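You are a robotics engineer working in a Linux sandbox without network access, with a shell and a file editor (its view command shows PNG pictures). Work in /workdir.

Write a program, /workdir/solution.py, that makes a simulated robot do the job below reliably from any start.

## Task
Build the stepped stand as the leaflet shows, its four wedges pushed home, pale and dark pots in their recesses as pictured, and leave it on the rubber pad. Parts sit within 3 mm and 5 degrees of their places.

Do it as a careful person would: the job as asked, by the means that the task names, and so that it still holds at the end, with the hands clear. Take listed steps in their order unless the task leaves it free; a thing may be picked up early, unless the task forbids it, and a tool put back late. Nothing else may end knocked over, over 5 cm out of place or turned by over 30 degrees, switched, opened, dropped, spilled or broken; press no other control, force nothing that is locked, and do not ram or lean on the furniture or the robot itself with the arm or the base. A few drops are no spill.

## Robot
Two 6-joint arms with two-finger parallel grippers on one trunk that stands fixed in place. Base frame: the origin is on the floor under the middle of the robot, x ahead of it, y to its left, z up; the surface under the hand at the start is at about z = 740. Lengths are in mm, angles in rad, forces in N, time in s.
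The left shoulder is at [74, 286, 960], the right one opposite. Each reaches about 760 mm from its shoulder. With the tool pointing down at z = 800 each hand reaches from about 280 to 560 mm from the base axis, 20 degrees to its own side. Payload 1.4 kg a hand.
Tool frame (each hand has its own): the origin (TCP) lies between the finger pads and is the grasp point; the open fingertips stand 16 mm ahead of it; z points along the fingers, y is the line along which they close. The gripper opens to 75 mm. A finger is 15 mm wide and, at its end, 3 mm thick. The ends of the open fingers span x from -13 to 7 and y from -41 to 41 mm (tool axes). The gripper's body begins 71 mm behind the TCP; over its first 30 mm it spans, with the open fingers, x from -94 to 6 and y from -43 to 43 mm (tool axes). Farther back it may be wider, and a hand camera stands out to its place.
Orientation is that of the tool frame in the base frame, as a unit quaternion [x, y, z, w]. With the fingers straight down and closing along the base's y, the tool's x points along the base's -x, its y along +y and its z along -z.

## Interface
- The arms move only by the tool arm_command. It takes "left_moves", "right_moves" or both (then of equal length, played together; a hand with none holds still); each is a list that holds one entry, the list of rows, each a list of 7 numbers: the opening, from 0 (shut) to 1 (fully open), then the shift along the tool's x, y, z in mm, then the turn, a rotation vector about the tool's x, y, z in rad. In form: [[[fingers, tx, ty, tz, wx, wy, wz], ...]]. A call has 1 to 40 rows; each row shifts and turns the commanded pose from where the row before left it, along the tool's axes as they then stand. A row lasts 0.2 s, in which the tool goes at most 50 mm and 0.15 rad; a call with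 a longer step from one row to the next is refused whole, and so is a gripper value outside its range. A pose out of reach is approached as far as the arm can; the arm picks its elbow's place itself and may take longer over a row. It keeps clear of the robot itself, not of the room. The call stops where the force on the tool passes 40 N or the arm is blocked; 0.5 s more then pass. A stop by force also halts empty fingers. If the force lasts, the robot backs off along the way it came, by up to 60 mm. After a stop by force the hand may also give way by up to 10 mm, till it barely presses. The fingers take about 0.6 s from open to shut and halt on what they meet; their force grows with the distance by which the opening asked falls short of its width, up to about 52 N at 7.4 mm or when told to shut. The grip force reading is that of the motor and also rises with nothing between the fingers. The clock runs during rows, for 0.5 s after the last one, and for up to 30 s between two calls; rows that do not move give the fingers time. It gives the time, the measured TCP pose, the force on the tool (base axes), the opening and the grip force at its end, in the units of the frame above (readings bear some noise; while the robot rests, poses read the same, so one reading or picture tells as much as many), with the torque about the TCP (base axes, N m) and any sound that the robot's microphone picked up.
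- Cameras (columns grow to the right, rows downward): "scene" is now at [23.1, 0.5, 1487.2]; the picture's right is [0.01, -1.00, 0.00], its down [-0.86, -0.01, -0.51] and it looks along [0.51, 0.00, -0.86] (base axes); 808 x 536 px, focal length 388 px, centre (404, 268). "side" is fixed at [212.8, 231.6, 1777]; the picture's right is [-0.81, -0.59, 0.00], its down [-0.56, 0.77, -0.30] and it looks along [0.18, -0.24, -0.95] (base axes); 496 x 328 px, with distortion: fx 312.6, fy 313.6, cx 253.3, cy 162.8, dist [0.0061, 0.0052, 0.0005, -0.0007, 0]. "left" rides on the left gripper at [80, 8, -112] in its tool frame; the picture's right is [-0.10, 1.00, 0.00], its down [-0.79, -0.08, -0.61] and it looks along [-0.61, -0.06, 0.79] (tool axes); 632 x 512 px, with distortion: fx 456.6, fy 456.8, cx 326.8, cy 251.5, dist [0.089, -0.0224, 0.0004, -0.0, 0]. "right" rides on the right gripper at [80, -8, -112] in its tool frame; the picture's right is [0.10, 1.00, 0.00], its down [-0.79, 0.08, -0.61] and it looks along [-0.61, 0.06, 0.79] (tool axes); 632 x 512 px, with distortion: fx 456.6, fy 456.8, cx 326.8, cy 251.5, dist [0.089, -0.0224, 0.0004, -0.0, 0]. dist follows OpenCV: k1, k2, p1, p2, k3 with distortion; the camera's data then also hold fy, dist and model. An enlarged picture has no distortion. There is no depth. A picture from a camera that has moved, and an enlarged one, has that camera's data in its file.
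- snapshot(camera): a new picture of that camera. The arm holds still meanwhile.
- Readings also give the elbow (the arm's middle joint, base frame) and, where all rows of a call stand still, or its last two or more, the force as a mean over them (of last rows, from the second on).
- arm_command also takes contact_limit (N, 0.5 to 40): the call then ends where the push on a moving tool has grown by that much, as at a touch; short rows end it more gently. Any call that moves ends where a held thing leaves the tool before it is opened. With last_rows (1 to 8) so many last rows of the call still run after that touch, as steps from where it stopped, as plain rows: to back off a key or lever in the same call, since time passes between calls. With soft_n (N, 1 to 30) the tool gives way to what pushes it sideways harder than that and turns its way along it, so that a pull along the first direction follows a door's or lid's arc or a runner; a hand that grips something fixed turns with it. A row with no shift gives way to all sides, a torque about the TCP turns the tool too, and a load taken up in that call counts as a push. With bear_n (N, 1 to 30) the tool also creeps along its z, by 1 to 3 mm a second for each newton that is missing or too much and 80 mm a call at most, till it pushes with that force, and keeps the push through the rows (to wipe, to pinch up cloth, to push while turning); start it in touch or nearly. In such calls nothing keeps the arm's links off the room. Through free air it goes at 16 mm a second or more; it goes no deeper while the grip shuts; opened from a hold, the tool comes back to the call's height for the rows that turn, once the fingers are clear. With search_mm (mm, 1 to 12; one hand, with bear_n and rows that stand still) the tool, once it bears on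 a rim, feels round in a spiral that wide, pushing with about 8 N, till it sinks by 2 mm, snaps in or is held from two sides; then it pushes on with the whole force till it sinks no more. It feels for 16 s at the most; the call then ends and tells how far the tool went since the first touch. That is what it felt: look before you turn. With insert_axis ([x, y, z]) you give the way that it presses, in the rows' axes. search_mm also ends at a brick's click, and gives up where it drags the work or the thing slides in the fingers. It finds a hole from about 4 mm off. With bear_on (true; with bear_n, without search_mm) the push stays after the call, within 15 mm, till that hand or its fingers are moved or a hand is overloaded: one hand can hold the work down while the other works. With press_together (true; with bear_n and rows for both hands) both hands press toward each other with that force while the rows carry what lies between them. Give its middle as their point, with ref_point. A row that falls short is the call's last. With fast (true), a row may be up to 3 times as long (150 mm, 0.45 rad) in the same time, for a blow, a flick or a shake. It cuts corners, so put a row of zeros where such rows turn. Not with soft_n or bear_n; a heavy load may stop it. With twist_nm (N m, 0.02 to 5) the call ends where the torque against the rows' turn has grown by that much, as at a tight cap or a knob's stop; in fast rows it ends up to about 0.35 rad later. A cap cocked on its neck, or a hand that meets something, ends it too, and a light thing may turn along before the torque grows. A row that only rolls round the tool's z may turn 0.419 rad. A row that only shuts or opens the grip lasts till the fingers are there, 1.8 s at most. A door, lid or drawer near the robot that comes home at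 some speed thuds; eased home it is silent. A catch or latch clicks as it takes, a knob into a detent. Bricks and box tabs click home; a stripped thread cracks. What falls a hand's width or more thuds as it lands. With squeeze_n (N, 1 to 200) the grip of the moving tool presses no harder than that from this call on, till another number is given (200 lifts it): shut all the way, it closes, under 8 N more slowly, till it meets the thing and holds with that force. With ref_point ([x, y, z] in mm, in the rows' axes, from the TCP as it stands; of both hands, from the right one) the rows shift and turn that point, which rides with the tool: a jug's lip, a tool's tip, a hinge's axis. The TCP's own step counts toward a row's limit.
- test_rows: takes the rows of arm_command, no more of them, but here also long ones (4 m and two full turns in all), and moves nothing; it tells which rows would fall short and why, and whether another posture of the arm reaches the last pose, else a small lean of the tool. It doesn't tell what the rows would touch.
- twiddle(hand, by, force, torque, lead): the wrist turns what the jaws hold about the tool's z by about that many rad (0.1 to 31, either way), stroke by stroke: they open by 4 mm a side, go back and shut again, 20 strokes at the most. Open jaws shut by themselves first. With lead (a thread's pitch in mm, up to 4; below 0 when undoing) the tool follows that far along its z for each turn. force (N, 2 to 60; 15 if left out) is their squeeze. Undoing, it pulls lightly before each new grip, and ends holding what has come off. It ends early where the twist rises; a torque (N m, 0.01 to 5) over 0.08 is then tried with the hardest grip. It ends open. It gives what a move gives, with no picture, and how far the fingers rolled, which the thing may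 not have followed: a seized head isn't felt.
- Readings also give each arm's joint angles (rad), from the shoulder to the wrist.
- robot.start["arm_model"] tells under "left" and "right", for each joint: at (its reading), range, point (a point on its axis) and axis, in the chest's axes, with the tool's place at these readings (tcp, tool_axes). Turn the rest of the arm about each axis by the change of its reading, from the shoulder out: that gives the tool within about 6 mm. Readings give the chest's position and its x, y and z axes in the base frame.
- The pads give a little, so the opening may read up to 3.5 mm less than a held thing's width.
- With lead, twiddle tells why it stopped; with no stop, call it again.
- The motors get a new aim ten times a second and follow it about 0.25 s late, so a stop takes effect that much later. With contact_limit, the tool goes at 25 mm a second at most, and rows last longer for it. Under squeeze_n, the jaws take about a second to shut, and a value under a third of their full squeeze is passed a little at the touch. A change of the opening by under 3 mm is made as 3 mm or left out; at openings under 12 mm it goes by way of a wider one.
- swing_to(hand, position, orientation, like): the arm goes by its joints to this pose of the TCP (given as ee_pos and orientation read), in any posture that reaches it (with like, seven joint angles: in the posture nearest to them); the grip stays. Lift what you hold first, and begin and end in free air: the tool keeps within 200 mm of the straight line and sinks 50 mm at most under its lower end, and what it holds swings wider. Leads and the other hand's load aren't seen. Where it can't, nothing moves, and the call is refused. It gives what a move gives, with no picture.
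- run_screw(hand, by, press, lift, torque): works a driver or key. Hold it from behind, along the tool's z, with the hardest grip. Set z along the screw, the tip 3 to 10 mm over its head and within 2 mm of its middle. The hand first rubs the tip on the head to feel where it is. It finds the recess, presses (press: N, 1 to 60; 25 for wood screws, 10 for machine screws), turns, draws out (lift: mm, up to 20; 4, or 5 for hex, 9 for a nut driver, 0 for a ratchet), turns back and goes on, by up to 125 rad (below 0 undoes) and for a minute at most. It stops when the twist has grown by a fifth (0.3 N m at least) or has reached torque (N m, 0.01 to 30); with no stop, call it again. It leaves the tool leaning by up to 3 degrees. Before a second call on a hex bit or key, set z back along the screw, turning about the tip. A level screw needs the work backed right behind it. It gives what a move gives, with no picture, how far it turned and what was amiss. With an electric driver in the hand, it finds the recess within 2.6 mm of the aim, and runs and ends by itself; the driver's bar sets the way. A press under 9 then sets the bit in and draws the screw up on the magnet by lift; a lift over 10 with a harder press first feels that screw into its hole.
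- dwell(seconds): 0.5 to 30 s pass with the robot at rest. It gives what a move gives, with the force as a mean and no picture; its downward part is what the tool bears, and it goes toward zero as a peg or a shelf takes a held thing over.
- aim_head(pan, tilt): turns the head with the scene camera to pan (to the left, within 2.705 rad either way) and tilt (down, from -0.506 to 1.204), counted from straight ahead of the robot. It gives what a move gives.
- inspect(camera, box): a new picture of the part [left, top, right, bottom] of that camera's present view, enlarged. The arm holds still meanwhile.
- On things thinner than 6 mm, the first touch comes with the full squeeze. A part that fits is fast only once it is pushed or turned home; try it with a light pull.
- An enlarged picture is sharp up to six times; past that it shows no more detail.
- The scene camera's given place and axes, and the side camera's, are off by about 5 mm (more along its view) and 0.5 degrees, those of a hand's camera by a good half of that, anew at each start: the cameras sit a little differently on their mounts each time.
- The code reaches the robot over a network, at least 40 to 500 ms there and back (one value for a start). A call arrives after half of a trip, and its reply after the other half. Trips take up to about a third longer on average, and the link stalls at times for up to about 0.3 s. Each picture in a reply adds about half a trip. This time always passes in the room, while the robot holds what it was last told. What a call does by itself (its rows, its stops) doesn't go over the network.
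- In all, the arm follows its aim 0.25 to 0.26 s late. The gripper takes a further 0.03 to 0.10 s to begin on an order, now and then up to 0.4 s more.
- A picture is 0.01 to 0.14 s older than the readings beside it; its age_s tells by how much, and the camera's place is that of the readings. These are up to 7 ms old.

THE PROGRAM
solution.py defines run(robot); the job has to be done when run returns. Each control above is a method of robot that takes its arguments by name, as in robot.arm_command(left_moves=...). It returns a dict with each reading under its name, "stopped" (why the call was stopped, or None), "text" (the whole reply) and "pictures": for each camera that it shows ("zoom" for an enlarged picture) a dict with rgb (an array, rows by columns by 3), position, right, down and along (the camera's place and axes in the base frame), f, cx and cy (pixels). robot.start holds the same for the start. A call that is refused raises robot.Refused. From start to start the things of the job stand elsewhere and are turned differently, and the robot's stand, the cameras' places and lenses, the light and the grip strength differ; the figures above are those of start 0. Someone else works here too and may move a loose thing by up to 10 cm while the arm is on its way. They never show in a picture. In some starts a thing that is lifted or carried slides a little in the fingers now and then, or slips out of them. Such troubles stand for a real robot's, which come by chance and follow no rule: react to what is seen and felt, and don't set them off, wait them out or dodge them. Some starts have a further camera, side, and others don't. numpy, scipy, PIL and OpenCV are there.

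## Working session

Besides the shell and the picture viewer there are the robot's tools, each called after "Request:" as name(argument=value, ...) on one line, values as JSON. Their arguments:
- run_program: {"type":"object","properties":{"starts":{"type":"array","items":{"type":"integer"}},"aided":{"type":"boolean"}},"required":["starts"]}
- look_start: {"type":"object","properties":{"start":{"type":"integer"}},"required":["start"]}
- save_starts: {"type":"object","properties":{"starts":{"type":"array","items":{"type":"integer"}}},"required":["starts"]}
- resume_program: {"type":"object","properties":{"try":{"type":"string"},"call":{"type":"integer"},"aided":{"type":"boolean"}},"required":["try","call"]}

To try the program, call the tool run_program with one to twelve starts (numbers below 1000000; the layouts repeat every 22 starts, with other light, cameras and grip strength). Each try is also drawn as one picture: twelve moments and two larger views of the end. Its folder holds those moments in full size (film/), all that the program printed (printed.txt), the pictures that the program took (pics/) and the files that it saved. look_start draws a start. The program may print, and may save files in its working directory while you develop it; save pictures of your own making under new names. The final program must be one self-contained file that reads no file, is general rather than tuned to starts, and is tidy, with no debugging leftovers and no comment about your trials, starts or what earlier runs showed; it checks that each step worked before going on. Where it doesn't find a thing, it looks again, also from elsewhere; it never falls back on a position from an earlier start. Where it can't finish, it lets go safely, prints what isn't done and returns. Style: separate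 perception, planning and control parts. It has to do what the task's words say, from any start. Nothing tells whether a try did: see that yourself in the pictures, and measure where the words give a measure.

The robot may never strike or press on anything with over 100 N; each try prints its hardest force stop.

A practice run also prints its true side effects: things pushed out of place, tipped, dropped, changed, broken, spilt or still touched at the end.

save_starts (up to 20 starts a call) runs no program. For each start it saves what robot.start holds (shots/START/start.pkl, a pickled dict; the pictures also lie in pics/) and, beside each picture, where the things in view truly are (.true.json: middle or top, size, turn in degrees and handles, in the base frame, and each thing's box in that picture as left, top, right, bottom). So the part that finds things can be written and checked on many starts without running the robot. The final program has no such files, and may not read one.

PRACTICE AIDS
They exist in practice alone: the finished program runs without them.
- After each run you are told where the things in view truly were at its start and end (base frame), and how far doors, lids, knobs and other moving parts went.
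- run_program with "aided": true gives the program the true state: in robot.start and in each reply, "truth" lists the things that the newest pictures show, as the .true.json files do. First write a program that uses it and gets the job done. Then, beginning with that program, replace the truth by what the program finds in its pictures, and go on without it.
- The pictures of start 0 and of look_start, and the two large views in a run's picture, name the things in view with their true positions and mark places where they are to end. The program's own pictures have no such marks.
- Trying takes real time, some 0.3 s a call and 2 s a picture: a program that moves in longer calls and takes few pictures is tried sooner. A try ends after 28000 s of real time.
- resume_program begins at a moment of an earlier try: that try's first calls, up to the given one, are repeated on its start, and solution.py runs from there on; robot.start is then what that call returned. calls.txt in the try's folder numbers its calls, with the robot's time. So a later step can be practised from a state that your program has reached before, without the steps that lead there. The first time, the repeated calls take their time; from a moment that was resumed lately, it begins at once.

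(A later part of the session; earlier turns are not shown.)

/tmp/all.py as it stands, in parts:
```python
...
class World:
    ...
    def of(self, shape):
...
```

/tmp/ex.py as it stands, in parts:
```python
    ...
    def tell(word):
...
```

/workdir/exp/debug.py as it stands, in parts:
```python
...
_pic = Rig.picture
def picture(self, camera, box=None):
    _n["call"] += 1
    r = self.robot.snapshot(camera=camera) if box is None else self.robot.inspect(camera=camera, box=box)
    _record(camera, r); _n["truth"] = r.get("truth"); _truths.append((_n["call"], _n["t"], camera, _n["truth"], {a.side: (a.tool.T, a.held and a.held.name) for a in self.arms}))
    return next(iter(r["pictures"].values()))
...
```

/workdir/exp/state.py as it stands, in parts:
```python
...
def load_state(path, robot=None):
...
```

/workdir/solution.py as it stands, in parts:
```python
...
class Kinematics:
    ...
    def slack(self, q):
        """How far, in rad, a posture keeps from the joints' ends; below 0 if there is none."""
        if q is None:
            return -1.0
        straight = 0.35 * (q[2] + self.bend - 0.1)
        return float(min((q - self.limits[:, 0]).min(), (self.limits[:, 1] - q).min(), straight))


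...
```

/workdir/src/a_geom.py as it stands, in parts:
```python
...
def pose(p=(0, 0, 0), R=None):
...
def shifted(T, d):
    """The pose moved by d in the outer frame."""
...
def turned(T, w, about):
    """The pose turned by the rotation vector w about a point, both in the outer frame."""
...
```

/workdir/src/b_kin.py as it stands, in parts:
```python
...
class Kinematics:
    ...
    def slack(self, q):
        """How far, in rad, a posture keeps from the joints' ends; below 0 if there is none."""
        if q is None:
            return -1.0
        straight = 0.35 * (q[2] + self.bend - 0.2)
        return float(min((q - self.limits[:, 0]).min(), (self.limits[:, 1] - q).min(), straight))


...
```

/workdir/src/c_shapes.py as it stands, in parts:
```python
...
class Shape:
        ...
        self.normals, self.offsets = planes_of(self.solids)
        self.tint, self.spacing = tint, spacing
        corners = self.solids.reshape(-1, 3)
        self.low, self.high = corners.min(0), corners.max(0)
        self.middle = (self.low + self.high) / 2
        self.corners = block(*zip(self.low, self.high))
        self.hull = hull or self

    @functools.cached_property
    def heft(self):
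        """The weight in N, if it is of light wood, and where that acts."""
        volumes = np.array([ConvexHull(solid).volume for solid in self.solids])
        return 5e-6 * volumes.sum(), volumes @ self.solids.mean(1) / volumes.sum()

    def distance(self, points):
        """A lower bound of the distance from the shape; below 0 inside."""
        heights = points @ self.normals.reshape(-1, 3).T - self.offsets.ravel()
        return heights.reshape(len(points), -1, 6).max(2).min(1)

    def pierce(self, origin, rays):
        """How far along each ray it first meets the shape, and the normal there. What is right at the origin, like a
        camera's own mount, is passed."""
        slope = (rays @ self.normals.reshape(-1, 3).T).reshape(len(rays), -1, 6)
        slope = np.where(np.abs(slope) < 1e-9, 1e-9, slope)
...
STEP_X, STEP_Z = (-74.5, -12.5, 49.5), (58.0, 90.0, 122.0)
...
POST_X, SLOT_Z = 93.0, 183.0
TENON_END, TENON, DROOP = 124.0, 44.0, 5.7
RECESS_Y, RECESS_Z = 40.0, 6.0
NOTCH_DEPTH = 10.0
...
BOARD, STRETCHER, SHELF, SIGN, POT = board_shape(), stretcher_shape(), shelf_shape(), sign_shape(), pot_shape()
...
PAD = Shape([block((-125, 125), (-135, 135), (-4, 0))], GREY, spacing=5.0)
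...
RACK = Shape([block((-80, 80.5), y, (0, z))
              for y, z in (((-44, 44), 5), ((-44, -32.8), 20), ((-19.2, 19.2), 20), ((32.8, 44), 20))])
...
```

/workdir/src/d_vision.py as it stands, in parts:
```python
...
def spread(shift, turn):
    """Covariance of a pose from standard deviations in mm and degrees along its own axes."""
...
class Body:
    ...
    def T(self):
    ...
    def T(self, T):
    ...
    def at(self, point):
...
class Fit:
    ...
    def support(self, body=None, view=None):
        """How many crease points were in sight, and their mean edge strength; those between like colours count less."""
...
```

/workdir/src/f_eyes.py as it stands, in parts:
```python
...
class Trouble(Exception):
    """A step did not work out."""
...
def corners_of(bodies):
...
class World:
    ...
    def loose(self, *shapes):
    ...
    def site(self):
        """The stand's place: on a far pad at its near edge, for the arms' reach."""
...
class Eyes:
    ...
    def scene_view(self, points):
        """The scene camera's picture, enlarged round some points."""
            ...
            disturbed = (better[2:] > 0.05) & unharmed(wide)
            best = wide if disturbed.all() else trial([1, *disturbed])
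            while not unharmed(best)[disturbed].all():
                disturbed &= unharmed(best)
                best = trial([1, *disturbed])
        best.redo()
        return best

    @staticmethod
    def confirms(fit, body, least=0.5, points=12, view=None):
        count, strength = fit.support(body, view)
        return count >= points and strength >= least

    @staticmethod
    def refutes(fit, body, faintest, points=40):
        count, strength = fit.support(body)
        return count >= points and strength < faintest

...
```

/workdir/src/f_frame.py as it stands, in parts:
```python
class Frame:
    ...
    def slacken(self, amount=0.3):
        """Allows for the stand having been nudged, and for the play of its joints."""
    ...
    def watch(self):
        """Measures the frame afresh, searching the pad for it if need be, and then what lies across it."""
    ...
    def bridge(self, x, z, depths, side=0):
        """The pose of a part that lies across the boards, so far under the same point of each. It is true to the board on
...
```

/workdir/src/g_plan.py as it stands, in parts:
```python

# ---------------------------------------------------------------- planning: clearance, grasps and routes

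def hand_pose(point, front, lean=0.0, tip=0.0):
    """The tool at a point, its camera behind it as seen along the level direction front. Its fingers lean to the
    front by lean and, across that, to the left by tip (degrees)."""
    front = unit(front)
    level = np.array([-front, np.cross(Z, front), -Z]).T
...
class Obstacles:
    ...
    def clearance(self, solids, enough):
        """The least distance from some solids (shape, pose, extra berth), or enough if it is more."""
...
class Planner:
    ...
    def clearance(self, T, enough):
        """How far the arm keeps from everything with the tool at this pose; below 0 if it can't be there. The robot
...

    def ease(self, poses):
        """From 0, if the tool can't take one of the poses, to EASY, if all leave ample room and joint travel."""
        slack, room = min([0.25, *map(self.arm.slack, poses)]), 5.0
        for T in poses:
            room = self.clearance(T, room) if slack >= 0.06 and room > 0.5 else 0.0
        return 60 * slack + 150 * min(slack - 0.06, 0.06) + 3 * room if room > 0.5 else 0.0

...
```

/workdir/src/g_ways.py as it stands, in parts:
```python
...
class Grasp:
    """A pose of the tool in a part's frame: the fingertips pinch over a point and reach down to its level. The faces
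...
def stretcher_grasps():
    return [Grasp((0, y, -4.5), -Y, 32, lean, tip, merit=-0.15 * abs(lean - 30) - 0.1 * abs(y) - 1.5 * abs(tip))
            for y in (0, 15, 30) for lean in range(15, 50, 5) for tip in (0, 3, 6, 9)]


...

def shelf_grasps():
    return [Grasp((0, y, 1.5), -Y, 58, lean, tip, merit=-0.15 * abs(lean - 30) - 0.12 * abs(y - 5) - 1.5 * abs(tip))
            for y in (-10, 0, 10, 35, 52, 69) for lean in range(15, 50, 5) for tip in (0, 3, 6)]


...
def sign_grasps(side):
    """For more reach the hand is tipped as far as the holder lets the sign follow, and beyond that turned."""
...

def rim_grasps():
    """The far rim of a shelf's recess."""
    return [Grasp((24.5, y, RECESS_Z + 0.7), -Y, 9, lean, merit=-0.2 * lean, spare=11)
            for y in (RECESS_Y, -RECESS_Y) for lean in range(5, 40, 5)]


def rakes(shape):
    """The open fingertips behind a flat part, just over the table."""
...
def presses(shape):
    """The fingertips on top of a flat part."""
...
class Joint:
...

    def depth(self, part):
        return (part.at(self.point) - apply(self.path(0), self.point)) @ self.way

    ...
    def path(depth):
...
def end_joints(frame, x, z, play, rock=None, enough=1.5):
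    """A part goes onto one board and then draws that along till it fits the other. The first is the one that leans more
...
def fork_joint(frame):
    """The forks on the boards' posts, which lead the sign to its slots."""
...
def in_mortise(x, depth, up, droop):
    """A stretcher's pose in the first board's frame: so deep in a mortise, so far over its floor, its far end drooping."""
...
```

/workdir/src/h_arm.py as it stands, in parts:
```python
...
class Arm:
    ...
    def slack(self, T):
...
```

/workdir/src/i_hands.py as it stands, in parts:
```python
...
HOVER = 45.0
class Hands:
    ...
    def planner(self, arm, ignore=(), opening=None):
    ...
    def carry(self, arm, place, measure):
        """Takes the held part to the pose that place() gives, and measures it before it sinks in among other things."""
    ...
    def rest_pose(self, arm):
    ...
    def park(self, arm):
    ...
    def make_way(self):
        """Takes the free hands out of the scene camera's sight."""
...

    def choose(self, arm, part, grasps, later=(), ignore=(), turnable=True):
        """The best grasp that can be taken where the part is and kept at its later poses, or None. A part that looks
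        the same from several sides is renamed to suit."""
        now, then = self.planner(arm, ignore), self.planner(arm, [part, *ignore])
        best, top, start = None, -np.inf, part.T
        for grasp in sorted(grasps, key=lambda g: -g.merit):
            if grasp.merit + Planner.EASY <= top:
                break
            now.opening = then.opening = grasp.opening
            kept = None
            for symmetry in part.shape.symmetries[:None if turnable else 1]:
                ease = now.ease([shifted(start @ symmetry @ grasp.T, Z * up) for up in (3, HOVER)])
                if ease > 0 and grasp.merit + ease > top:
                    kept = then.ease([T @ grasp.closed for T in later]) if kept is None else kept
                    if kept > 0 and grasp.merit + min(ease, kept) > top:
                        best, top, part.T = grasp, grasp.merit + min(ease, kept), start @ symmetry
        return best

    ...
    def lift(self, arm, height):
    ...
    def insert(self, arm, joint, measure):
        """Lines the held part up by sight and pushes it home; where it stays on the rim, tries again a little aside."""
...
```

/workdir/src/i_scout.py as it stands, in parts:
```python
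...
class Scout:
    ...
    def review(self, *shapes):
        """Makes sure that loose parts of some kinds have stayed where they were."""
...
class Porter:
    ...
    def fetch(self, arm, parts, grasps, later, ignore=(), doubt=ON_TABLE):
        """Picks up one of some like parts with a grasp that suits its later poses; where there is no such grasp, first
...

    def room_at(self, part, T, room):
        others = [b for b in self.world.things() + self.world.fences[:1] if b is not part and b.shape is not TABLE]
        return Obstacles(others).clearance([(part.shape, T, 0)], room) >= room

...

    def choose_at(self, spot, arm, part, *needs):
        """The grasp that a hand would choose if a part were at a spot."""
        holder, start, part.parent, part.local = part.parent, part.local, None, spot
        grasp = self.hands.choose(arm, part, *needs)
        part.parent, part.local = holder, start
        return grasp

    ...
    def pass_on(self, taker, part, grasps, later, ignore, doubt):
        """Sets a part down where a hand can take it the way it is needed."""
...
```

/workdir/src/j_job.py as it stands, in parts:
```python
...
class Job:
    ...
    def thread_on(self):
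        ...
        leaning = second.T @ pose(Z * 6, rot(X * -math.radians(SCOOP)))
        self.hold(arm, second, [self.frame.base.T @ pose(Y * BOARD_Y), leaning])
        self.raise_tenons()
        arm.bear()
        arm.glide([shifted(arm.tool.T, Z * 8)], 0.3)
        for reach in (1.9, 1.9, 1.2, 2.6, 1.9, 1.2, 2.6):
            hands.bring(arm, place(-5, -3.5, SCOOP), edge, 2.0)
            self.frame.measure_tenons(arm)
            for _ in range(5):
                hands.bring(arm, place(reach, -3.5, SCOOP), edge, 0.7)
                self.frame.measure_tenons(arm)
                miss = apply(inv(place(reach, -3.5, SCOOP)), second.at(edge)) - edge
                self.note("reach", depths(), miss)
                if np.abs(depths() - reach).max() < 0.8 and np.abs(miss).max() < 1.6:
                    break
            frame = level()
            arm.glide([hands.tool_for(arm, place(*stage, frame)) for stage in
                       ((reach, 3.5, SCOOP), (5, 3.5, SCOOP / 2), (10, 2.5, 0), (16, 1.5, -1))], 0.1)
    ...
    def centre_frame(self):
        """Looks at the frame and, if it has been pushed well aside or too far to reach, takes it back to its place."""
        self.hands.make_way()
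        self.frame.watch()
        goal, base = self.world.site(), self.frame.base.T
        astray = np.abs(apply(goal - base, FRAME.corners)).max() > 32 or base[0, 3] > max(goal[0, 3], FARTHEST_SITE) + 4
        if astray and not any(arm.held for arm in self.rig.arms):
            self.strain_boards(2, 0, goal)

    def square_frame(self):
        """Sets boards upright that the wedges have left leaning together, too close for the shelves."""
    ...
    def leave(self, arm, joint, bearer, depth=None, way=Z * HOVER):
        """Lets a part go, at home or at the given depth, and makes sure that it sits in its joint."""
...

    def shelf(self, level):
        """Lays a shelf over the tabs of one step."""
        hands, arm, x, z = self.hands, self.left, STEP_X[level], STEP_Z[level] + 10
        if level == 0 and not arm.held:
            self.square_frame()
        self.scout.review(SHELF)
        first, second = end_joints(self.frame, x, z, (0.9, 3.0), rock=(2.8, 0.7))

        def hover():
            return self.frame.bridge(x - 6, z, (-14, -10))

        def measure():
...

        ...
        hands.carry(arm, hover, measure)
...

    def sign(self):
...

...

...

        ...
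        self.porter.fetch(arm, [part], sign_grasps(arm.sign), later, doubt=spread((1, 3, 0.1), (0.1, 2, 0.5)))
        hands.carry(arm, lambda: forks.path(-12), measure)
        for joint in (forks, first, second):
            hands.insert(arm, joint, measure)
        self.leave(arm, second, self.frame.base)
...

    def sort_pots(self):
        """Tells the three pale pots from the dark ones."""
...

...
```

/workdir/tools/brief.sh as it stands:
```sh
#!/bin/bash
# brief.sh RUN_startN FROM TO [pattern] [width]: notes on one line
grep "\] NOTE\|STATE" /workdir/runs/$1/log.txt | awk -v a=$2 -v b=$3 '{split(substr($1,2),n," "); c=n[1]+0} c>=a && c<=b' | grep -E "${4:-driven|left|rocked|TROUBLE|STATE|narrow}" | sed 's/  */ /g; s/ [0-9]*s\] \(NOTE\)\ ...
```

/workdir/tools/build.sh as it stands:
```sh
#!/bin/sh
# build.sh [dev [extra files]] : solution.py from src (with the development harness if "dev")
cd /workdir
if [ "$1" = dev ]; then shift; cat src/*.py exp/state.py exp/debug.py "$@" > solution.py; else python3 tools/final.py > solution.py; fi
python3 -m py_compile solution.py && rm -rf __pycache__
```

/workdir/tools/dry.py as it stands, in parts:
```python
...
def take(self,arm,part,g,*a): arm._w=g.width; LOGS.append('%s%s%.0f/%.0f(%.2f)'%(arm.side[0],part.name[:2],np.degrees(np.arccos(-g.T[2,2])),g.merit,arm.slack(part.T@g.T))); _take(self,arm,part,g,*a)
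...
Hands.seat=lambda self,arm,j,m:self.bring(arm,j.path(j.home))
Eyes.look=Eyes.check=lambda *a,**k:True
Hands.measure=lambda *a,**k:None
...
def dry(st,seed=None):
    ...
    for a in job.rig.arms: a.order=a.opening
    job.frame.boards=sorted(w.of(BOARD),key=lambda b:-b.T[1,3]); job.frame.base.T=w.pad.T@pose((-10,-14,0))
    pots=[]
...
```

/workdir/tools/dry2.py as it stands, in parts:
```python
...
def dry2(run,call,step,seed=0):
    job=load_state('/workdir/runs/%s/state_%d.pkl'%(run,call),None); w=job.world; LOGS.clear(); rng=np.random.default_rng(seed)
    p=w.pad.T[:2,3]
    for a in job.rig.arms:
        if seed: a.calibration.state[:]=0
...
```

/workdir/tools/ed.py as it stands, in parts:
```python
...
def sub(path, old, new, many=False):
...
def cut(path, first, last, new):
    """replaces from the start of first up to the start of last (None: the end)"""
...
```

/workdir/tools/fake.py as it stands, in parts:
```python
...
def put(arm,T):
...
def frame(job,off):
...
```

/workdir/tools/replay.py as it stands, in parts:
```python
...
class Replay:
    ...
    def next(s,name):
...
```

```bash
cd /workdir && python3 - <<'E'
exec(open('/workdir/tools/ed.py').read())
sub(F,'''    @staticmethod
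    def confirms(''','''    def place_lengthwise(self, part):
        """Finds where a long plain part is along its length, which only its ends tell."""
        view, start, doubt = self.scene_view(corners_of([part])), part.local, part.doubt

        def trial(shift):
            part.local, part.doubt = start @ pose(Y * shift), spread(1.0, 0.3)
            fit = self.fit([view], [part], [part])
            return fit.support()[1] - 0.005 * abs(shift), shift + fit.state[1]

        shift = max(map(trial, range(-12, 13, 2)))[1]
        part.local, part.doubt = start @ pose(Y * shift), doubt + spread((0, 1, 0), 0)

    @staticmethod
    def confirms(''')
sub(J,'''        hands.carry(arm, lambda: forks.path(-12), measure)
''','''        hands.carry(arm, lambda: forks.path(-12), measure)
        self.eyes.place_lengthwise(part)
''')
E
n=$(grep "STATE sign" runs/065_start114/log.txt | sed 's/\[\([0-9]*\).*/\1/'); tools/brief.sh 065_start114 $n $((n+260)) "line|driven|TROUBLE|watch|> insert" 150 | cut -c1-1700; grep "NOTE watch" runs/065_start114/log.txt | awk -F'[][ ]' -v n=$n '$2>=n' | head -2 | sed 's/  */ /g' | cut -c1-200
```

```text
785 watch [414.4 -25.6 744. ] [-0.1 -0.1 0.6] [-0.3 -86.4 ] [-1.2 0. 0. ] 0.86 [-0.3 85.5 0. ] [-0.6 0. -0. ] 0.89|806 line [-0.6 0.1 ] -0.51|812 dr 20.72 |817 line [0.2 0. ] -0.16|822 dr 7.23 |826 line [-0.3 1.4 ] -3.16|829 line [-0.2 1.5 ] -1.42|832 line [0.3 1.4 ] -1.51|835 line [-0.5 1.1 ] -1.48|838 line [0. 1.1 ] -1.27|841 line [-0.3 1. ] -1.40|845 dr -2.81 |852 line [0.5 -3.3 ] -5.14|855 line [0.8 -3. ] -4.82|858 line [0.8 -2.9 ] -4.51|861 line [0.8 -2.9 ] -4.08|864 line [0.8 -2.8 ] -4.48|867 line [0.7 -2.7 ] -2.68|871 dr -3.53 |878 line [0.4 -3.4 ] -1.62|881 line [0.5 -2.1 ] -5.82|884 line [0.6 -1.9 ] -3.28|887 line [0.6 -1.8 ] -4.03|890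 line [0.6 -1.7 ] -2.63|893 line [0.6 -1.6 ] -3.61|897 dr -3.09 |904 line [0.3 1.2 ] -1.82|907 line [0.4 0.6 ] -6.12|912 dr -2.91 |916 TROUBLE the sign does not go into its place|921 watch [414.6 -26.1 744. ] [-0.1 -0.1 0.6] [-0.4 -85.8 ] [-0.7 -0. -0. ] 0.82 [-0.2 86.1 0. ] [-0. -0. 0.1] 0.89|922 watch [414.6 -25.9 744. ] [-0.1 -0.1 0.6] [-0.3 -86. ] [-0.7 -0. 0. ] 0.84 [-0.3 85.8 0. ] [-0.1 -0. 0.1] 0.89|930 line [1.7 1.7 ] -4.89|933 line [-0. 0.6 ] 2.26|940 dr 18.97 |944 line [0. 0.8 ] -1.17|947 line [-0.1 0.2 ] -0.26|952 dr 7.62 |957 line [-0.5 1. ] -2.09|960 line [0.3 1. ] -1.87|963 line [-0.3 1. ] -1.94|966 line [0.1 0.7 ] -1.70|970 dr -1.19 |974 line [-0.4 1.7 ] -1.19|977 line [0.3 1.8 ] -1.08|980 line [-0.4 1.7 ] -1.14|983 line [0.4 1.6 ] -1.27|986 line [0.2 1.5 ] -1.06|989 line [0.2 1.2 ] -0.69|996 dr 8.98 |1005 watch [414.7 -26.3 744. ] [-0.1 -0.1 0.6] [-0.3 -85.6 ] [0.1 0. 0. ] 0.87 [-0.3 86.2 0. ] [0.4 0. 0. ] 0.91|1025 line [0.1 -1.5 ] -0.81|1027 line [2.1 -1.3 ] -1.35|1029 line [-2. -0.3 ] -0.02|1031 line [-0.9 0.9 ] -

[785 1234s] NOTE watch [414.4 -25.6 744. ] [-0.1 -0.1 0.6] [ -0.3 -86.4 0. ] [-1.2 0. 0. ] 0.86 [-0.3 85.5 0. ] [-0.6 0. -0. ] 0.89
[921 1408s] NOTE watch [414.6 -26.1 744. ] [-0.1 -0.1 0.6] [ -0.4 -85.8 0. ] [-0.7 -0. -0. ] 0.82 [-0.2 86.1 0. ] [-0. -0. 0.1] 0.89
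```

```bash
cd /workdir/tools && sed -i "s|job.frame.base.T=w.pad.T@pose((-10,-14,0))|job.frame.base.T=w.site()|; s|^Eyes.look=Eyes.check=|Eyes.look=Eyes.check=Eyes.place_lengthwise=|" dry.py && python3 - <<'E'
p='/workdir/tools/dry2.py'; s=open(p).read()
s=s.replace("    p=w.pad.T[:2,3]\n","    p=w.pad.T[:2,3]; job.frame.base.T=w.site()\n")
open(p,'w').write(s)
E
(timeout 560 sh -c "python3 dry2.py 065_start109 57 4 0; python3 dry2.py 065_start109 57 4 1;  python3 dry.py 3 15 10" > /tmp/o1 2>&1 & timeout 560 python3 dry.py 0 11 14 4 13 > /tmp/o2 2>&1; wait); cut -c1-620 /tmp/o1 /tmp/o2 | tail -14
```

```text
065_start109 [466. -56.] 10s FAIL ['dry2', 'attempt', 'attempt', 'stretcher', 'fetch', 'shift'] Trouble('the stretcher is out of reach') |4 R[44.  0.  3.]25/25 R[ 44. -40.   3.]45/25 R[ 0.  0. 11.]45/20 R[43.  0.  3.]45/20 R[44.  0.  3.]40/25 TROUBLE the stretcher can't be taken R[44.  0.  3.]45/25 R[43.  0.  3.]45/20 TROUBLE the stretcher is out of reach TROUBLE the stretcher is out of reach TROUBLE the stretcher is out of reach TROUBLE the stretcher is out of reach
065_start109 [466. -56.] 79s FAIL ['dry2', 'attempt', 'attempt', 'shelf', 'fetch', 'shift'] Trouble('the shelf is out of reach') |4 lst36/-14(0.18) |5 R[38. 20. -3.]72/45 lst36/-14(0.15) |6 rbo40/-2(0.61) |7 rbo35/-1(0.52) lbo35/-1(0.45) |8 |9 |10 rbo35/-1(0.52) lbo35/-1(0.38) rwe38/-1(0.36) |11 rwe32/-0(0.29) lwe56/-3(0.36) |12 rwe32/-0(0.28) rwe8/-0(0.32) |13 rwe34/-0(0.29) lwe56/-3(0.36) |14 lsh30/-1(0.60) |15 lsh30/-1(0.50) |16 TROUBLE the shelf is out of reach TROUBLE the shelf is out of reach TROUBLE the shelf is out of reach TROUBLE the shelf is out of reach TROUBLE the shelf is out of reach
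3 None [ 315. -100.] 38s ok lsh30/-1(0.57) lsh30/-1(0.61) R[24. 40.  7.]32/5 lsh30/-1(0.32) lsi45/-3(0.27) rpo25/-0(0.41) rpo25/-0(0.43) rpo25/-0(0.65) rpo40/-2(0.27) rpo40/-13(0.17) rpo60/-5(0.40)
15 None [315.   0.] 29s ok lsh30/-1(0.46) lsh30/-1(0.32) R[24. 40.  7.]32/5 lsh30/-1(0.33) lsi30/-0(0.29) rpo25/-0(0.51) rpo25/-0(0.29) rpo25/-0(0.43) rpo25/-0(0.40) rpo25/-0(0.35) rpo50/-4(0.53)
10 None [415. -50.] 68s ok R[38.  0. -3.]42/45 lsh30/-1(0.55) lsh30/-1(0.38) lsh35/-1(0.61) lsi60/-10(0.13) rpo35/-2(0.38) rpo25/-0(0.46) rpo25/-0(0.50) rpo50/-4(0.55) rpo55/-4(0.28) rpo55/-4(0.15)
0 None [415.   0.] 53s ok R[38.  0. -3.]62/45 lsh30/-1(0.44) lsh30/-1(0.38) lsh30/-1(0.25) lsi60/-9(0.16) rpo25/-0(0.54) rpo25/-0(0.66) rpo30/-1(0.38) rpo25/-0(0.52) rpo35/-2(0.28) rpo30/-1(0.29)
11 None [415.   0.] 58s ok R[38.  0. -3.]42/45 lsh30/-1(0.44) lsh30/-1(0.46) lsh30/-1(0.37) lsi60/-9(0.16) rpo25/-0(0.52) rpo25/-0(0.33) rpo50/-4(0.34) rpo35/-2(0.31) rpo55/-4(0.22) rpo50/-9(0.15)
14 None [ 415. -100.] 67s FAIL ['dry', 'run', '_gu', 'run', 'attempt', 'attempt', 'shelf', 'fetch', 'shift'] shift Trouble('the shelf is out of reach') rbo35/-1(0.65) lst30/-4(0.18) R[38.  0. -3.]32/45 lst36/-14(0.19) rbo35/-1(0.65) rbo35/-1(0.62) lbo35/-1(0.46) rwe38/-1(0.46) rwe30/-0(0.38) lwe56/-3(0.32) rwe30/-0(0.36) rwe8/-0(0.46) rwe30/-0(0.33) lwe56/-3(0.32) lsh30/-1(0.56) lsh30/-1(0.38) TROUBLE the shelf is out of reach TROUBLE the shelf is out of reach TROUBLE the shelf is out of reach TROUBLE the shelf is out of reach TROUBLE the shelf is out of reach
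4 None [415.   0.] 58s ok R[36.  0. -3.]32/40 lsh30/-1(0.39) lsh30/-1(0.39) lsh30/-1(0.36) lsi60/-9(0.16) rpo25/-0(0.53) rpo25/-0(0.29) rpo35/-2(0.29) rpo10/-2(0.55) rpo45/-3(0.60) rpo60/-11(0.26)
13 None [ 365. -100.] 43s ok lsh30/-1(0.61) lsh30/-1(0.48) lsh35/-1(0.39) rsi40/-2(0.26) rpo25/-0(0.54) rpo25/-0(0.39) rpo25/-0(0.62) rpo25/-0(0.41) rpo40/-2(0.26) rpo30/-1(0.54)
```

```bash
cd /workdir && python3 - <<'E'
exec(open('/workdir/tools/ed.py').read())
sub(K,'straight = 0.35 * (q[2] + self.bend - 0.2)','straight = 0.35 * (q[2] + self.bend - 0.1)')
E
cd tools && cat > t.py <<'E'
from dry import *
job=load_state('/workdir/runs/065_start109/state_57.pkl',None); w=job.world; h=job.hands
for a in job.rig.arms: a.calibration.state[:]=0; put(a,h.rest_pose(a))
L,R=job.rig.arms
job.frame.boards=sorted(w.of(BOARD),key=lambda b:-b.T[1,3]); job.frame.stretchers=w.of(STRETCHER)
sh=sorted(w.of(SHELF),key=lambda b:b.T[0,3]); part=sh[2]
w.parts=[b for b in w.parts if b.shape is not POT]; w.fixtures=[b for b in w.fixtures if b.shape not in (RACK,)]
for sx,sy in ((355,-114),(405,-64),(405,-114),(447,-64),(447,-20),(447,-114),(447,-70)):
  job.frame.base.T=pose((sx,sy,744)); job.frame.watch()
  for i in (0,1): sh[i].T=job.frame.base.T@pose((STEP_X[i],0,STEP_Z[i]))
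  x,z=STEP_X[2],STEP_Z[2]+10
  first,second=end_joints(job.frame,x,z,(0.9,3)); later=[job.frame.bridge(x-6,z,(-14,-10)),first.path(-5),second.path(10)]
  for arm in (L,R):
    out=[]; s=arm.sign
    for y in (-10,0,10,20,35,100):
        for lean in (25,30,35,38):
            g=Grasp((0,s*y,1.5),-s*Y,58,lean); then=h.planner(arm,[part],g.opening)
            e=then.ease([T@g.closed for T in later])
            if e: out.append((min(arm.slack(T@g.closed) for T in later),y,lean,e))
    print(sx,sy,arm.side[0],' '.join('y%d/%d:%.2f e%.0f'%(y,l,sl,e) for sl,y,l,e in sorted(out)[::-1][:5]))
for l in (35,36,37,38,39): g=Grasp((0,0,1.5),-Y,58,l); print(l,'%.1f'%h.planner(L,(),g.opening).clearance(shifted(part.T@g.T,Z*3),12),end='; ')
print()
for y in (165,215,265):
  for lean in (25,35):
    g=Grasp((0,-10,1.5),Y,58,lean); print('right pick y',y,lean,[round(min(R.slack(pose((x,y,740+u))@g.T) for u in (3,45)),2) for x in (300,350,400,450,500,530)])
E
python3 t.py
```

```text
355 -114 l y0/38:0.27 e39 y10/35:0.25 e31 y-10/38:0.25 e39 y0/35:0.23 e38 y20/30:0.22 e29
355 -114 r y0/38:0.51 e39 y-10/38:0.51 e39 y10/35:0.51 e31 y0/35:0.50 e39 y-10/35:0.50 e39
405 -64 l y0/38:0.24 e38 y10/35:0.22 e30 y-10/38:0.22 e37 y0/35:0.20 e36 y20/30:0.19 e27
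405 -64 r y0/38:0.40 e39 y-10/38:0.39 e39 y10/35:0.39 e31 y0/35:0.39 e39 y-10/35:0.38 e39
405 -114 l y0/38:0.11 e29 y10/35:0.08 e16 y-10/38:0.07 e20
405 -114 r y0/38:0.42 e39 y-10/38:0.42 e39 y10/35:0.41 e31 y0/35:0.41 e39 y-10/35:0.41 e39
447 -64 l 
447 -64 r y0/38:0.30 e39 y-10/38:0.30 e39 y10/35:0.29 e31 y0/35:0.29 e39 y-10/35:0.28 e39
447 -20 l y0/38:0.18 e35 y10/35:0.16 e26 y-10/38:0.16 e34 y0/35:0.14 e33 y20/30:0.12 e23
447 -20 r y0/38:0.26 e39 y-10/38:0.25 e39 y10/35:0.25 e31 y0/35:0.24 e39 y-10/35:0.23 e38
447 -114 l 
447 -114 r y0/38:0.33 e39 y-10/38:0.32 e39 y10/35:0.32 e31 y0/35:0.32 e39 y-10/35:0.31 e39
447 -70 l 
447 -70 r y0/38:0.31 e39 y-10/38:0.30 e39 y10/35:0.30 e31 y0/35:0.29 e39 y-10/35:0.28 e39
35 4.5; 36 3.9; 37 1.5; 38 -0.9; 39 -3.3; 
right pick y 165 25 [0.34, 0.26, 0.13, -1.0, -1.0, -1.0]
right pick y 165 35 [0.43, 0.37, 0.27, 0.13, -1.0, -1.0]
right pick y 215 25 [0.21, 0.07, -1.0, -1.0, -1.0, -1.0]
right pick y 215 35 [0.33, 0.25, 0.12, -1.0, -1.0, -1.0]
right pick y 265 25 [-1.0, -1.0, -1.0, -1.0, -1.0, -1.0]
right pick y 265 35 [0.19, 0.03, -1.0, -1.0, -1.0, -1.0]
```

```bash
cd /workdir/tools && ls ../runs/065_start109/state_* | tr '\n' ' '; cat > t.py <<'E'
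from dry import *
for st,zero in ((57,1),(57,0),(92,0)):
    job=load_state('/workdir/runs/065_start109/state_%d.pkl'%st,None); w=job.world; h=job.hands
    L,R=job.rig.arms
    if zero: L.calibration.state[:]=0
    print('state',st,zero,np.round(L.calibration.state[:15],3))
    if st==92: job2=load_state('/workdir/runs/065_start109/state_57.pkl',None); job2.left.calibration.state[:]=L.calibration.state; job=job2; w=job.world; h=job.hands; L=job.left
    board=job.frame.boards[0]; part=w.of(STRETCHER)[1]; T0=board.T
    for sx,sy in ((447,-64),(405,-114),(447,-114)):
        B=pose((sx,sy-86,744)); later=[B@in_mortise(59.5,-20,0,3),B@in_mortise(59.5,TENON,0,3)]; out=[]
        for y in (0,30,50):
            for lean in (25,30,35):
                g=Grasp((0,y,-4.5),-Y,32,lean); out.append('%d/%d:%.2f'%(y,lean,min(L.slack(T@g.closed) for T in later)))
        print('  ',sx,sy,' '.join(out))
E
python3 t.py
```

```text
../runs/065_start109/state_0.pkl ../runs/065_start109/state_25.pkl ../runs/065_start109/state_31.pkl ../runs/065_start109/state_40.pkl ../runs/065_start109/state_57.pkl ../runs/065_start109/state_91.pkl state 57 1 [0. 0. 0. 0. 0. 0. 0. 0. 0. 0. 0. 0. 0. 0. 0.]
   447 -64 0/25:0.08 0/30:0.16 0/35:0.21 30/25:0.17 30/30:0.22 30/35:0.26 50/25:0.21 50/30:0.25 50/35:0.29
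   405 -114 0/25:0.11 0/30:0.19 0/35:0.24 30/25:0.20 30/30:0.26 30/35:0.30 50/25:0.25 50/30:0.29 50/35:0.33
   447 -114 0/25:-1.00 0/30:-1.00 0/35:0.07 30/25:-1.00 30/30:0.10 30/35:0.17 50/25:0.08 50/30:0.16 50/35:0.21
state 57 0 [-20.7   -6.94   0.12   0.    -0.    -0.     0.     0.01  -0.01  -0.08   0.03  -0.04   1.1   -0.43   0.18]
   447 -64 0/25:-1.00 0/30:0.05 0/35:0.14 30/25:0.08 30/30:0.15 30/35:0.20 50/25:0.14 50/30:0.19 50/35:0.23
   405 -114 0/25:-1.00 0/30:0.12 0/35:0.19 30/25:0.14 30/30:0.21 30/35:0.26 50/25:0.20 50/30:0.25 50/35:0.29
   447 -114 0/25:-1.00 0/30:-1.00 0/35:-1.00 30/25:-1.00 30/30:-1.00 30/35:0.08 50/25:-1.00 50/30:0.06 50/35:0.14Traceback (most recent call last):
  File "/workdir/tools/t.py", line 3, in <module>
    job=load_state('/workdir/runs/065_start109/state_%d.pkl'%st,None); w=job.world; h=job.hands
  File "<string>", line 13, in load_state
FileNotFoundError: [Errno 2] No such file or directory: '/workdir/runs/065_start109/state_92.pkl'
```

```bash
cd /workdir && python3 - <<'E'
exec(open('/workdir/tools/ed.py').read())
cut(S,'''        for _ in range(5):
            grasp = part is not self.rig.right.held''','    def room_at(self, part, T, room):','''        flat = part.shape in (STRETCHER, SHELF)
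        for _ in range(5 * flat):
            if self.spannable(part.T, arm, part, grasps, later) or not self.shift(arm, part, grasps, later):
                break
            if arm is self.rig.right:
                hands.make_way()
        for _ in range(3):
            grasp = part is not self.rig.right.held and hands.choose(arm, part, grasps, later, ignore)
            if grasp:
                hands.take(arm, part, grasp, doubt)
                hands.lift(arm, 25)
                return part
            if not flat:
                self.pass_on(arm, part, grasps, later, ignore, doubt)
        raise Trouble("the %s can't be taken" % part.name)

    def spannable(self, T, arm, part, grasps, later, ignore=()):
        """The grasp for a flat part at a pose, unless that is at the very end of the reach."""
        return self.choose_at(T, arm, part, grasps, later, ignore, least=AMPLE_SLACK)

    def shift(self, arm, part, *needs):
        """Rakes a flat part nearer, or drags a shelf away from the trunk, to where a hand can span it; without the room
        for that, rakes the parts before it closer together. Tells whether it moved anything."""
        for way in sorted([*range(-200, -10, 10), *range(20, 80, 10)], key=abs):
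            extra = math.copysign(12, way)
            if self.slide(part, way + extra, lambda goal: self.spannable(goal @ pose(X * -extra), arm, part, *needs)):
                return True
        before = [other for other in self.world.loose(STRETCHER, SHELF) if other.T[0, 3] < part.T[0, 3]]
        return self.spannable(shifted(part.T, -60 * X), arm, part, *needs, before) \\
            and any(self.slide(other, way, lambda goal: self.room_at(other, goal, 8))
                    for other in sorted(before, key=lambda b: -b.T[0, 3]) for way in range(-45, -10, 5))

    def slide(self, part, way, suits):
        """The left hand slides a flat part so far across its length, if it can and the place suits; tells if it did."""
        arm, part.T = self.rig.left, part.T if part.T[0, 0] > 0 else part.T @ part.shape.symmetries[1]
        goal = part.T @ pose(X * way)
        means = presses(part.shape) + (rakes(part.shape) if way < 0 else rim_grasps() * (part.shape is SHELF))
        grasp = (way > 0 or goal[0, 3] > self.world.pad.at(PAD.low)[0]) and self.room_at(part, goal, 4) and suits(goal) \\
            and self.hands.choose(arm, part, means, [shifted(goal, 3 * Z)], turnable=False)
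        if grasp:
            self.hands.slide(arm, part, grasp, goal)
        return bool(grasp)

''')
sub(S,'''    def choose_at(self, spot, arm, part, *needs):''','''    def choose_at(self, spot, arm, part, *needs, **options):''')
sub(S,'grasp = self.hands.choose(arm, part, *needs)\n','grasp = self.hands.choose(arm, part, *needs, **options)\n')
sub(I,'def choose(self, arm, part, grasps, later=(), ignore=(), turnable=True):','def choose(self, arm, part, grasps, later=(), ignore=(), turnable=True, least=LEAST_SLACK):')
sub(I,'ease = now.ease([shifted(start @ symmetry @ grasp.T, Z * up) for up in (3, HOVER)])','ease = now.ease([shifted(start @ symmetry @ grasp.T, Z * up) for up in (3, HOVER)], least)')
sub(G,'''    def ease(self, poses):''','''    def ease(self, poses, least=LEAST_SLACK):''')
sub(G,'if slack >= 0.06 and room > 0.5 else 0.0','if slack >= least and room > 0.5 else 0.0')
sub(G,'150 * min(slack - 0.06, 0.06)','150 * min(slack - LEAST_SLACK, 0.06)')
sub(G,'''planning: clearance, grasps and routes

''','''planning: clearance, grasps and routes

LEAST_SLACK, AMPLE_SLACK = 0.06, 0.13


''')
sub(W,'for y in (0, 15, 30) for lean in range(15, 50, 5) for tip in (0, 3, 6, 9)]','for y in (0, 15, 30, 50) for lean in range(15, 50, 5) for tip in (0, 3, 6, 9)]')
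cut(W,'def shelf_grasps():','@functools.cache\ndef sign_grasps','''@functools.cache
def shelf_grasps(side):
    return [Grasp((0, side * y, 1.5), -side * Y, 58, lean, side * tip,
                  merit=-0.15 * abs(lean - 30) - 0.12 * abs(y - 5) - 1.5 * tip)
            for y in (-10, 0, 10, 35) for lean in range(15, 50, 5) for tip in (0, 3, 6)]


''')
sub(W,'''    def depth(self, part):
''','''    def tilt(self, turn, pivot):
        """Has the part go in turned about a point of it."""
        path = self.path
        self.path = lambda depth: path(depth) @ turned(np.eye(4), turn, pivot)

    def depth(self, part):
''')
cut(J,'''    def shelf(self, level):''','''    def sort_pots(self):''','''    def shelf_arm(self, poses):
        """The left arm, unless it would barely reach a shelf's poses and the right one can have the shelf raked to it."""
        part = self.world.loose(SHELF)[0]
        spot = pose((self.world.pad.T[0, 3] - 100, *part.T[1:3, 3]), part.T[:3, :3])

        def slack(arm):
            grasp = self.porter.spannable(spot, arm, part, shelf_grasps(arm.sign), poses(arm))
            return min(arm.slack(T @ grasp.closed) for T in poses(arm)) if grasp else -1.0

        if len(self.world.loose(SHELF)) > 1 or slack(self.left) > AMPLE_SLACK:
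            return self.left
        self.hands.make_way()
        return max(self.rig.arms, key=slack)

    def shelf(self, level):
        """Lays a shelf over the tabs of one step."""
        hands, x, z = self.hands, STEP_X[level], STEP_Z[level] + 10
        if level == 0 and not self.rig.holder():
            self.square_frame()
        self.scout.review(SHELF)
        first, second = end_joints(self.frame, x, z, (0.9, 3.0), rock=(2.8, 0.7))

        def poses(arm):
            return [self.frame.bridge(x - 6, z, (-14, -10)[::arm.sign]), first.path(-5), second.path(10)]

        def measure():
            hands.measure(arm, self.frame.slacken()[:3], corners_of([arm.held]))

        arm = self.rig.holder() or self.shelf_arm(poses)
        self.porter.fetch(arm, self.world.loose(SHELF), shelf_grasps(arm.sign), poses(arm))
        hands.carry(arm, lambda: poses(arm)[0], measure)
        hands.insert(arm, first, measure)
        hands.insert(arm, second, measure)
        self.leave(arm, second, self.frame.base)

    def sign(self):
        """Lowers the sign through the posts' forks until its notches sit on them."""
        hands, part = self.hands, self.world.of(SIGN)[0]
        self.hands.make_way()
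        self.frame.watch()
        joints = forks, first, second = fork_joint(self.frame), *end_joints(self.frame, POST_X, SLOT_Z, (1.0, 3), enough=2)
        if self.frame.base.T[0, 3] > FARTHEST_SITE - 15:    # the slots' play gives the hand some more reach
            for joint in joints:
                joint.tilt(Y * math.radians(-3), Z * 19)

        def measure():
            hands.measure(arm, self.frame.slacken()[:3], corners_of([part]))

        def fitness(arm):
            grasp = hands.choose(arm, part, sign_grasps(arm.sign), later)
            if not grasp:
                return -np.inf
            return grasp.merit + 2 * arm.sign + 200 * min(AMPLE_SLACK, *(arm.slack(T @ grasp.closed) for T in later))

        later = [forks.path(-12), first.path(-5), second.path(NOTCH_DEPTH)]
        arm = self.rig.holder() or max(self.rig.arms, key=fitness)
        self.porter.fetch(arm, [part], sign_grasps(arm.sign), later, doubt=spread((1, 3, 0.1), (0.1, 2, 0.5)))
        hands.carry(arm, lambda: forks.path(-12), measure)
        self.eyes.place_lengthwise(part)
        for joint in joints:
            hands.insert(arm, joint, measure)
        self.leave(arm, second, self.frame.base)
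        hands.park(arm)

''')
sub(J,'if astray and not any(arm.held for arm in self.rig.arms):','if astray and not self.rig.holder():')
sub(H,'''    def picture(self, camera, box=None):''','''    def holder(self):
        """An arm that holds something, or None."""
        return next((arm for arm in self.arms if arm.held), None)

    def picture(self, camera, box=None):''')
E
grep -n "choose\|Porter\|\"slide\"\|'slide'" exp/debug.py | cut -c1-220; cd tools; (timeout 560 sh -c "python3 dry2.py 065_start109 57 4 0; python3 dry2.py 065_start109 57 4 1;  python3 dry.py 3 15" > /tmp/o1 2>&1 & timeout 560 python3 dry.py 14 0 10 13 > /tmp/o2 2>&1; wait); cut -c1-620 /tmp/o1 /tmp/o2 | tail -14
```

```text
10:Job.note = Hands.note = Frame.note = Scout.note = Porter.note = lambda self, *a: LOG("NOTE", *a)
78:        if name == "choose": LOG("  chose", r and (r.point, "lean %.0f" % np.degrees(np.arccos(-r.T[2, 2])), "merit %.1f" % r.merit), "%.1fs" % (time.process_time() - t0))
82:_names_of = lambda c: [n for n, f in vars(c).items() if callable(f) and n not in ("note", "__init__", "steps", "room_at", "run", "choose_at")]
92:for _c, _names in ((Job, _names_of(Job)), (Scout, _names_of(Scout)), (Porter, _names_of(Porter)), (Frame, ("watch", "measure_tenons")), (Hands, ("choose", "take", "let_go")), (Planner, ("route",))):
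065_start109 [466. -56.] 84s ok |4 R[44.  0.  3.]25/25 R[ 44. -40.   3.]15/25 R[ 0.  0. 11.]25/20 R[43.  0.  3.]25/20 lst36/-16(0.12) |5 R[40. 20. -3.]102/50 lst35/-10(0.18) |6 rbo35/-1(0.62) |7 rbo35/-1(0.56) lbo35/-1(0.47) |8 |9 |10 rbo35/-1(0.57) lbo35/-1(0.38) rwe38/-1(0.41) |11 rwe30/-0(0.32) lwe56/-3(0.38) |12 rwe30/-0(0.31) rwe8/-0(0.36) |13 rwe30/-0(0.29) lwe56/-3(0.38) |14 lsh30/-1(0.39) |15 lsh35/-10(0.57) |16 rsh40/-8(0.16) |17 rsi60/-27(0.17) |18 |19 rpo35/-2(0.64) |20 rpo25/-0(0.64) |21 rpo25/-0(0.52) |22 rpo35/-2(0.38) |23 rpo55/-4(0.25) |24 rpo45/-3(0.61) |25
065_start109 [466. -56.] 76s ok |4 lst35/-10(0.16) |5 R[38. 20. -3.]82/45 lst35/-10(0.18) |6 rbo35/-1(0.61) |7 rbo35/-1(0.56) lbo35/-1(0.49) |8 |9 |10 rbo35/-1(0.55) lbo35/-1(0.42) rwe38/-1(0.40) |11 rwe30/-0(0.31) lwe56/-3(0.40) |12 rwe30/-0(0.29) rwe8/-0(0.36) |13 rwe32/-0(0.30) lwe56/-3(0.40) |14 lsh30/-1(0.60) |15 lsh30/-1(0.54) |16 R[43.  0.  3.]102/20 rsh45/-4(0.13) |17 rsi60/-26(0.13) |18 |19 rpo25/-0(0.64) |20 rpo25/-0(0.54) |21 rpo35/-2(0.37) |22 rpo35/-2(0.63) |23 rpo45/-3(0.60) |24 rpo55/-4(0.23) |25
3 None [ 315. -100.] 38s ok lsh30/-1(0.61) lsh30/-1(0.61) R[24. 40.  7.]32/5 lsh30/-1(0.32) lsi45/-2(0.29) rpo25/-0(0.45) rpo25/-0(0.43) rpo25/-0(0.69) rpo35/-2(0.29) rpo40/-13(0.17) rpo60/-5(0.40)
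15 None [315.   0.] 30s ok lsh30/-1(0.46) lsh30/-1(0.32) R[24. 40.  7.]32/5 lsh30/-1(0.33) lsi30/-0(0.32) rpo25/-0(0.51) rpo25/-0(0.29) rpo25/-0(0.43) rpo25/-0(0.44) rpo25/-0(0.39) rpo50/-4(0.57)
14 None [ 415. -100.] 68s ok R[38.  0. -3.]32/45 lsh30/-1(0.56) lsh30/-1(0.42) rsh45/-4(0.28) lsi60/-11(0.13) rpo25/-0(0.66) rpo25/-0(0.37) rpo30/-1(0.59) rpo35/-2(0.32) rpo55/-10(0.20) rpo20/-1(0.27)
0 None [415.   0.] 56s ok R[36.  0. -3.]62/40 lsh30/-1(0.44) lsh30/-1(0.41) lsh30/-1(0.30) lsi60/-4(0.15) rpo25/-0(0.58) rpo25/-0(0.69) rpo25/-0(0.28) rpo25/-0(0.56) rpo35/-2(0.32) rpo30/-1(0.38)
10 None [415. -50.] 73s ok R[38.  0. -3.]52/45 lsh30/-1(0.58) lsh30/-1(0.41) lsh35/-1(0.61) lsi60/-6(0.14) rpo35/-2(0.38) rpo25/-0(0.46) rpo25/-0(0.54) rpo50/-4(0.55) rpo50/-4(0.27) rpo55/-4(0.19)
13 None [ 365. -100.] 47s ok lsh30/-1(0.65) lsh30/-1(0.52) lsh35/-1(0.39) lsi60/-5(0.26) rpo25/-0(0.58) rpo25/-0(0.39) rpo25/-0(0.65) rpo25/-0(0.44) rpo40/-2(0.30) rpo30/-1(0.54)
```

```bash
cd /workdir && grep -l "chose (array(\[0. *, *0. *, *\(7\|11\)\|chose (array(\[ *0\., *0\., *\(7\|11\)" runs/06*/log.txt; grep -h -A14 "merit -3[0-9]\|merit -4[0-9]" runs/06[2-5]*/log.txt | grep -E "merit -[34]|sight|fit " | sed 's/  */ /g' | cut -c1-150 | head -12
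```

```text
runs/061_start106/log.txt
```

```bash
cd /workdir && python3 - <<'E'
exec(open('/workdir/tools/ed.py').read())
cut(S,'''        for way in sorted([*range(-200, -10, 10), *range(20, 80, 10)], key=abs):''','    def room_at(self, part, T, room):','''        ways = itertools.product([*range(-200, -10, 10), *range(20, 80, 10)], (0, 25, 70, 120))
        for way, aside in sorted(ways, key=lambda way: abs(way[0]) + 2 * way[1]):
            extra = X * math.copysign(12, way)
            if self.slide(part, extra + (way, aside, 0), lambda T: self.spannable(T @ pose(-extra), arm, part, *needs)):
                return True
        before = [other for other in self.world.loose(STRETCHER, SHELF) if other.T[0, 3] < part.T[0, 3]]
        return self.spannable(shifted(part.T, -60 * X), arm, part, *needs, [self.world.pad, *before]) \\
            and any(self.slide(other, X * way, lambda T: self.room_at(other, T, 8))
                    for other in sorted(before, key=lambda b: -b.T[0, 3]) for way in range(-45, -10, 5))

    def slide(self, part, way, suits):
        """The left hand slides a flat part over the table, if the way is free and its end suits; tells if it did."""
        arm, part.T = self.rig.left, part.T if part.T[0, 0] > 0 else part.T @ part.shape.symmetries[1]
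        goal = part.T @ pose(way)
        means = presses(part.shape) + (rakes(part.shape) * int(way[1] == 0) if way[0] < 0 else rim_grasps(part.shape))
        free = (way[0] > 0 or goal[0, 3] > self.world.pad.at(PAD.low)[0]) and self.room_at(part, goal, 4) \\
            and all(self.room_at(part, part.T @ pose(share * way), 1) for share in (0.25, 0.5, 0.75))
        grasp = free and suits(goal) and self.hands.choose(arm, part, means, [shifted(goal, 3 * Z)], turnable=False)
        if grasp:
            self.hands.slide(arm, part, grasp, goal)
        return bool(grasp)

''')
sub(W,'''def rim_grasps():''','''def rim_grasps(shape):''')
sub(W,'''for y in (RECESS_Y, -RECESS_Y) for lean in range(5, 40, 5)]''','''for y in (RECESS_Y, -RECESS_Y) for lean in range(5, 40, 5) if shape is SHELF]''')
E
cd tools; (timeout 400 sh -c "python3 dry2.py 065_start109 57 4 0; python3 dry.py 3 16" > /tmp/o1 2>&1 & timeout 400 python3 dry.py 1 15 5 > /tmp/o2 2>&1; wait); cut -c1-330 /tmp/o1 /tmp/o2 | tail -14
```

```text
065_start109 [466. -56.] 79s ok |4 R[44.  0.  3.]25/25 R[0. 0. 7.]41/35 lst35/-7(0.17) |5 R[40. 20. -3.]102/50 lst35/-10(0.18) |6 rbo35/-1(0.62) |7 rbo35/-1(0.56) lbo35/-1(0.47) |8 |9 |10 rbo35/-1(0.57) lbo35/-1(0.38) rwe38/-1(0.41) |11 rwe30/-0(0.32) lwe56/-3(0.38) |12 rwe30/-0(0.31) rwe8/-0(0.36) |13 rwe30/-0(0.29) lwe56/-3(0.
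3 None [ 315. -100.] 38s ok lsh30/-1(0.61) lsh30/-1(0.61) R[24. 40.  7.]32/5 lsh30/-1(0.32) lsi45/-2(0.29) rpo25/-0(0.45) rpo25/-0(0.43) rpo25/-0(0.69) rpo35/-2(0.29) rpo40/-13(0.17) rpo60/-5(0.40)
16 None [415.   0.] 57s ok R[0. 0. 7.]77/35 lsh30/-1(0.42) lsh30/-1(0.36) lsh30/-1(0.42) lsi60/-4(0.15) rpo25/-0(0.50) rpo25/-0(0.67) rpo25/-0(0.41) rpo25/-0(0.29) rpo45/-9(0.13) rpo45/-3(0.28)
1 None [415. -50.] 72s ok R[36.  0. -3.]32/40 lsh30/-1(0.55) lsh30/-1(0.59) lsh35/-1(0.39) lsi60/-6(0.14) rpo20/-1(0.29) rpo25/-0(0.55) rpo25/-0(0.28) rpo45/-3(0.35) rpo55/-10(0.22) rpo50/-4(0.29)
15 None [315.   0.] 30s ok lsh30/-1(0.46) lsh30/-1(0.32) R[24. 40.  7.]32/5 lsh30/-1(0.33) lsi30/-0(0.32) rpo25/-0(0.51) rpo25/-0(0.29) rpo25/-0(0.43) rpo25/-0(0.44) rpo25/-0(0.39) rpo50/-4(0.57)
5 None [365. -50.] 38s ok lsh30/-1(0.42) lsh30/-1(0.52) lsh30/-1(0.62) lsi55/-4(0.27) rpo25/-0(0.35) rpo25/-0(0.69) rpo25/-0(0.43) rpo35/-2(0.29) rpo50/-4(0.50) rpo15/-2(0.35)
```

```bash
cd /workdir && cp -r src old/src_067 && tools/build.sh && python3 tools/unused.py solution.py && python3 tools/attrs.py solution.py; awk 'length>125 {print FNR": "length}' solution.py; sed -i 's/"run", "choose_at")/"run", "choose_at", "spannable", "slide")/; s/(Hands, ("choose", "take", "let_go"))/(Hands, ("choose", "take", "let_go", "slide"))/' exp/debug.py && tools/build.sh dev && wc -l solution.py
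```

```text
unused []
undefined []
2969 solution.py
```

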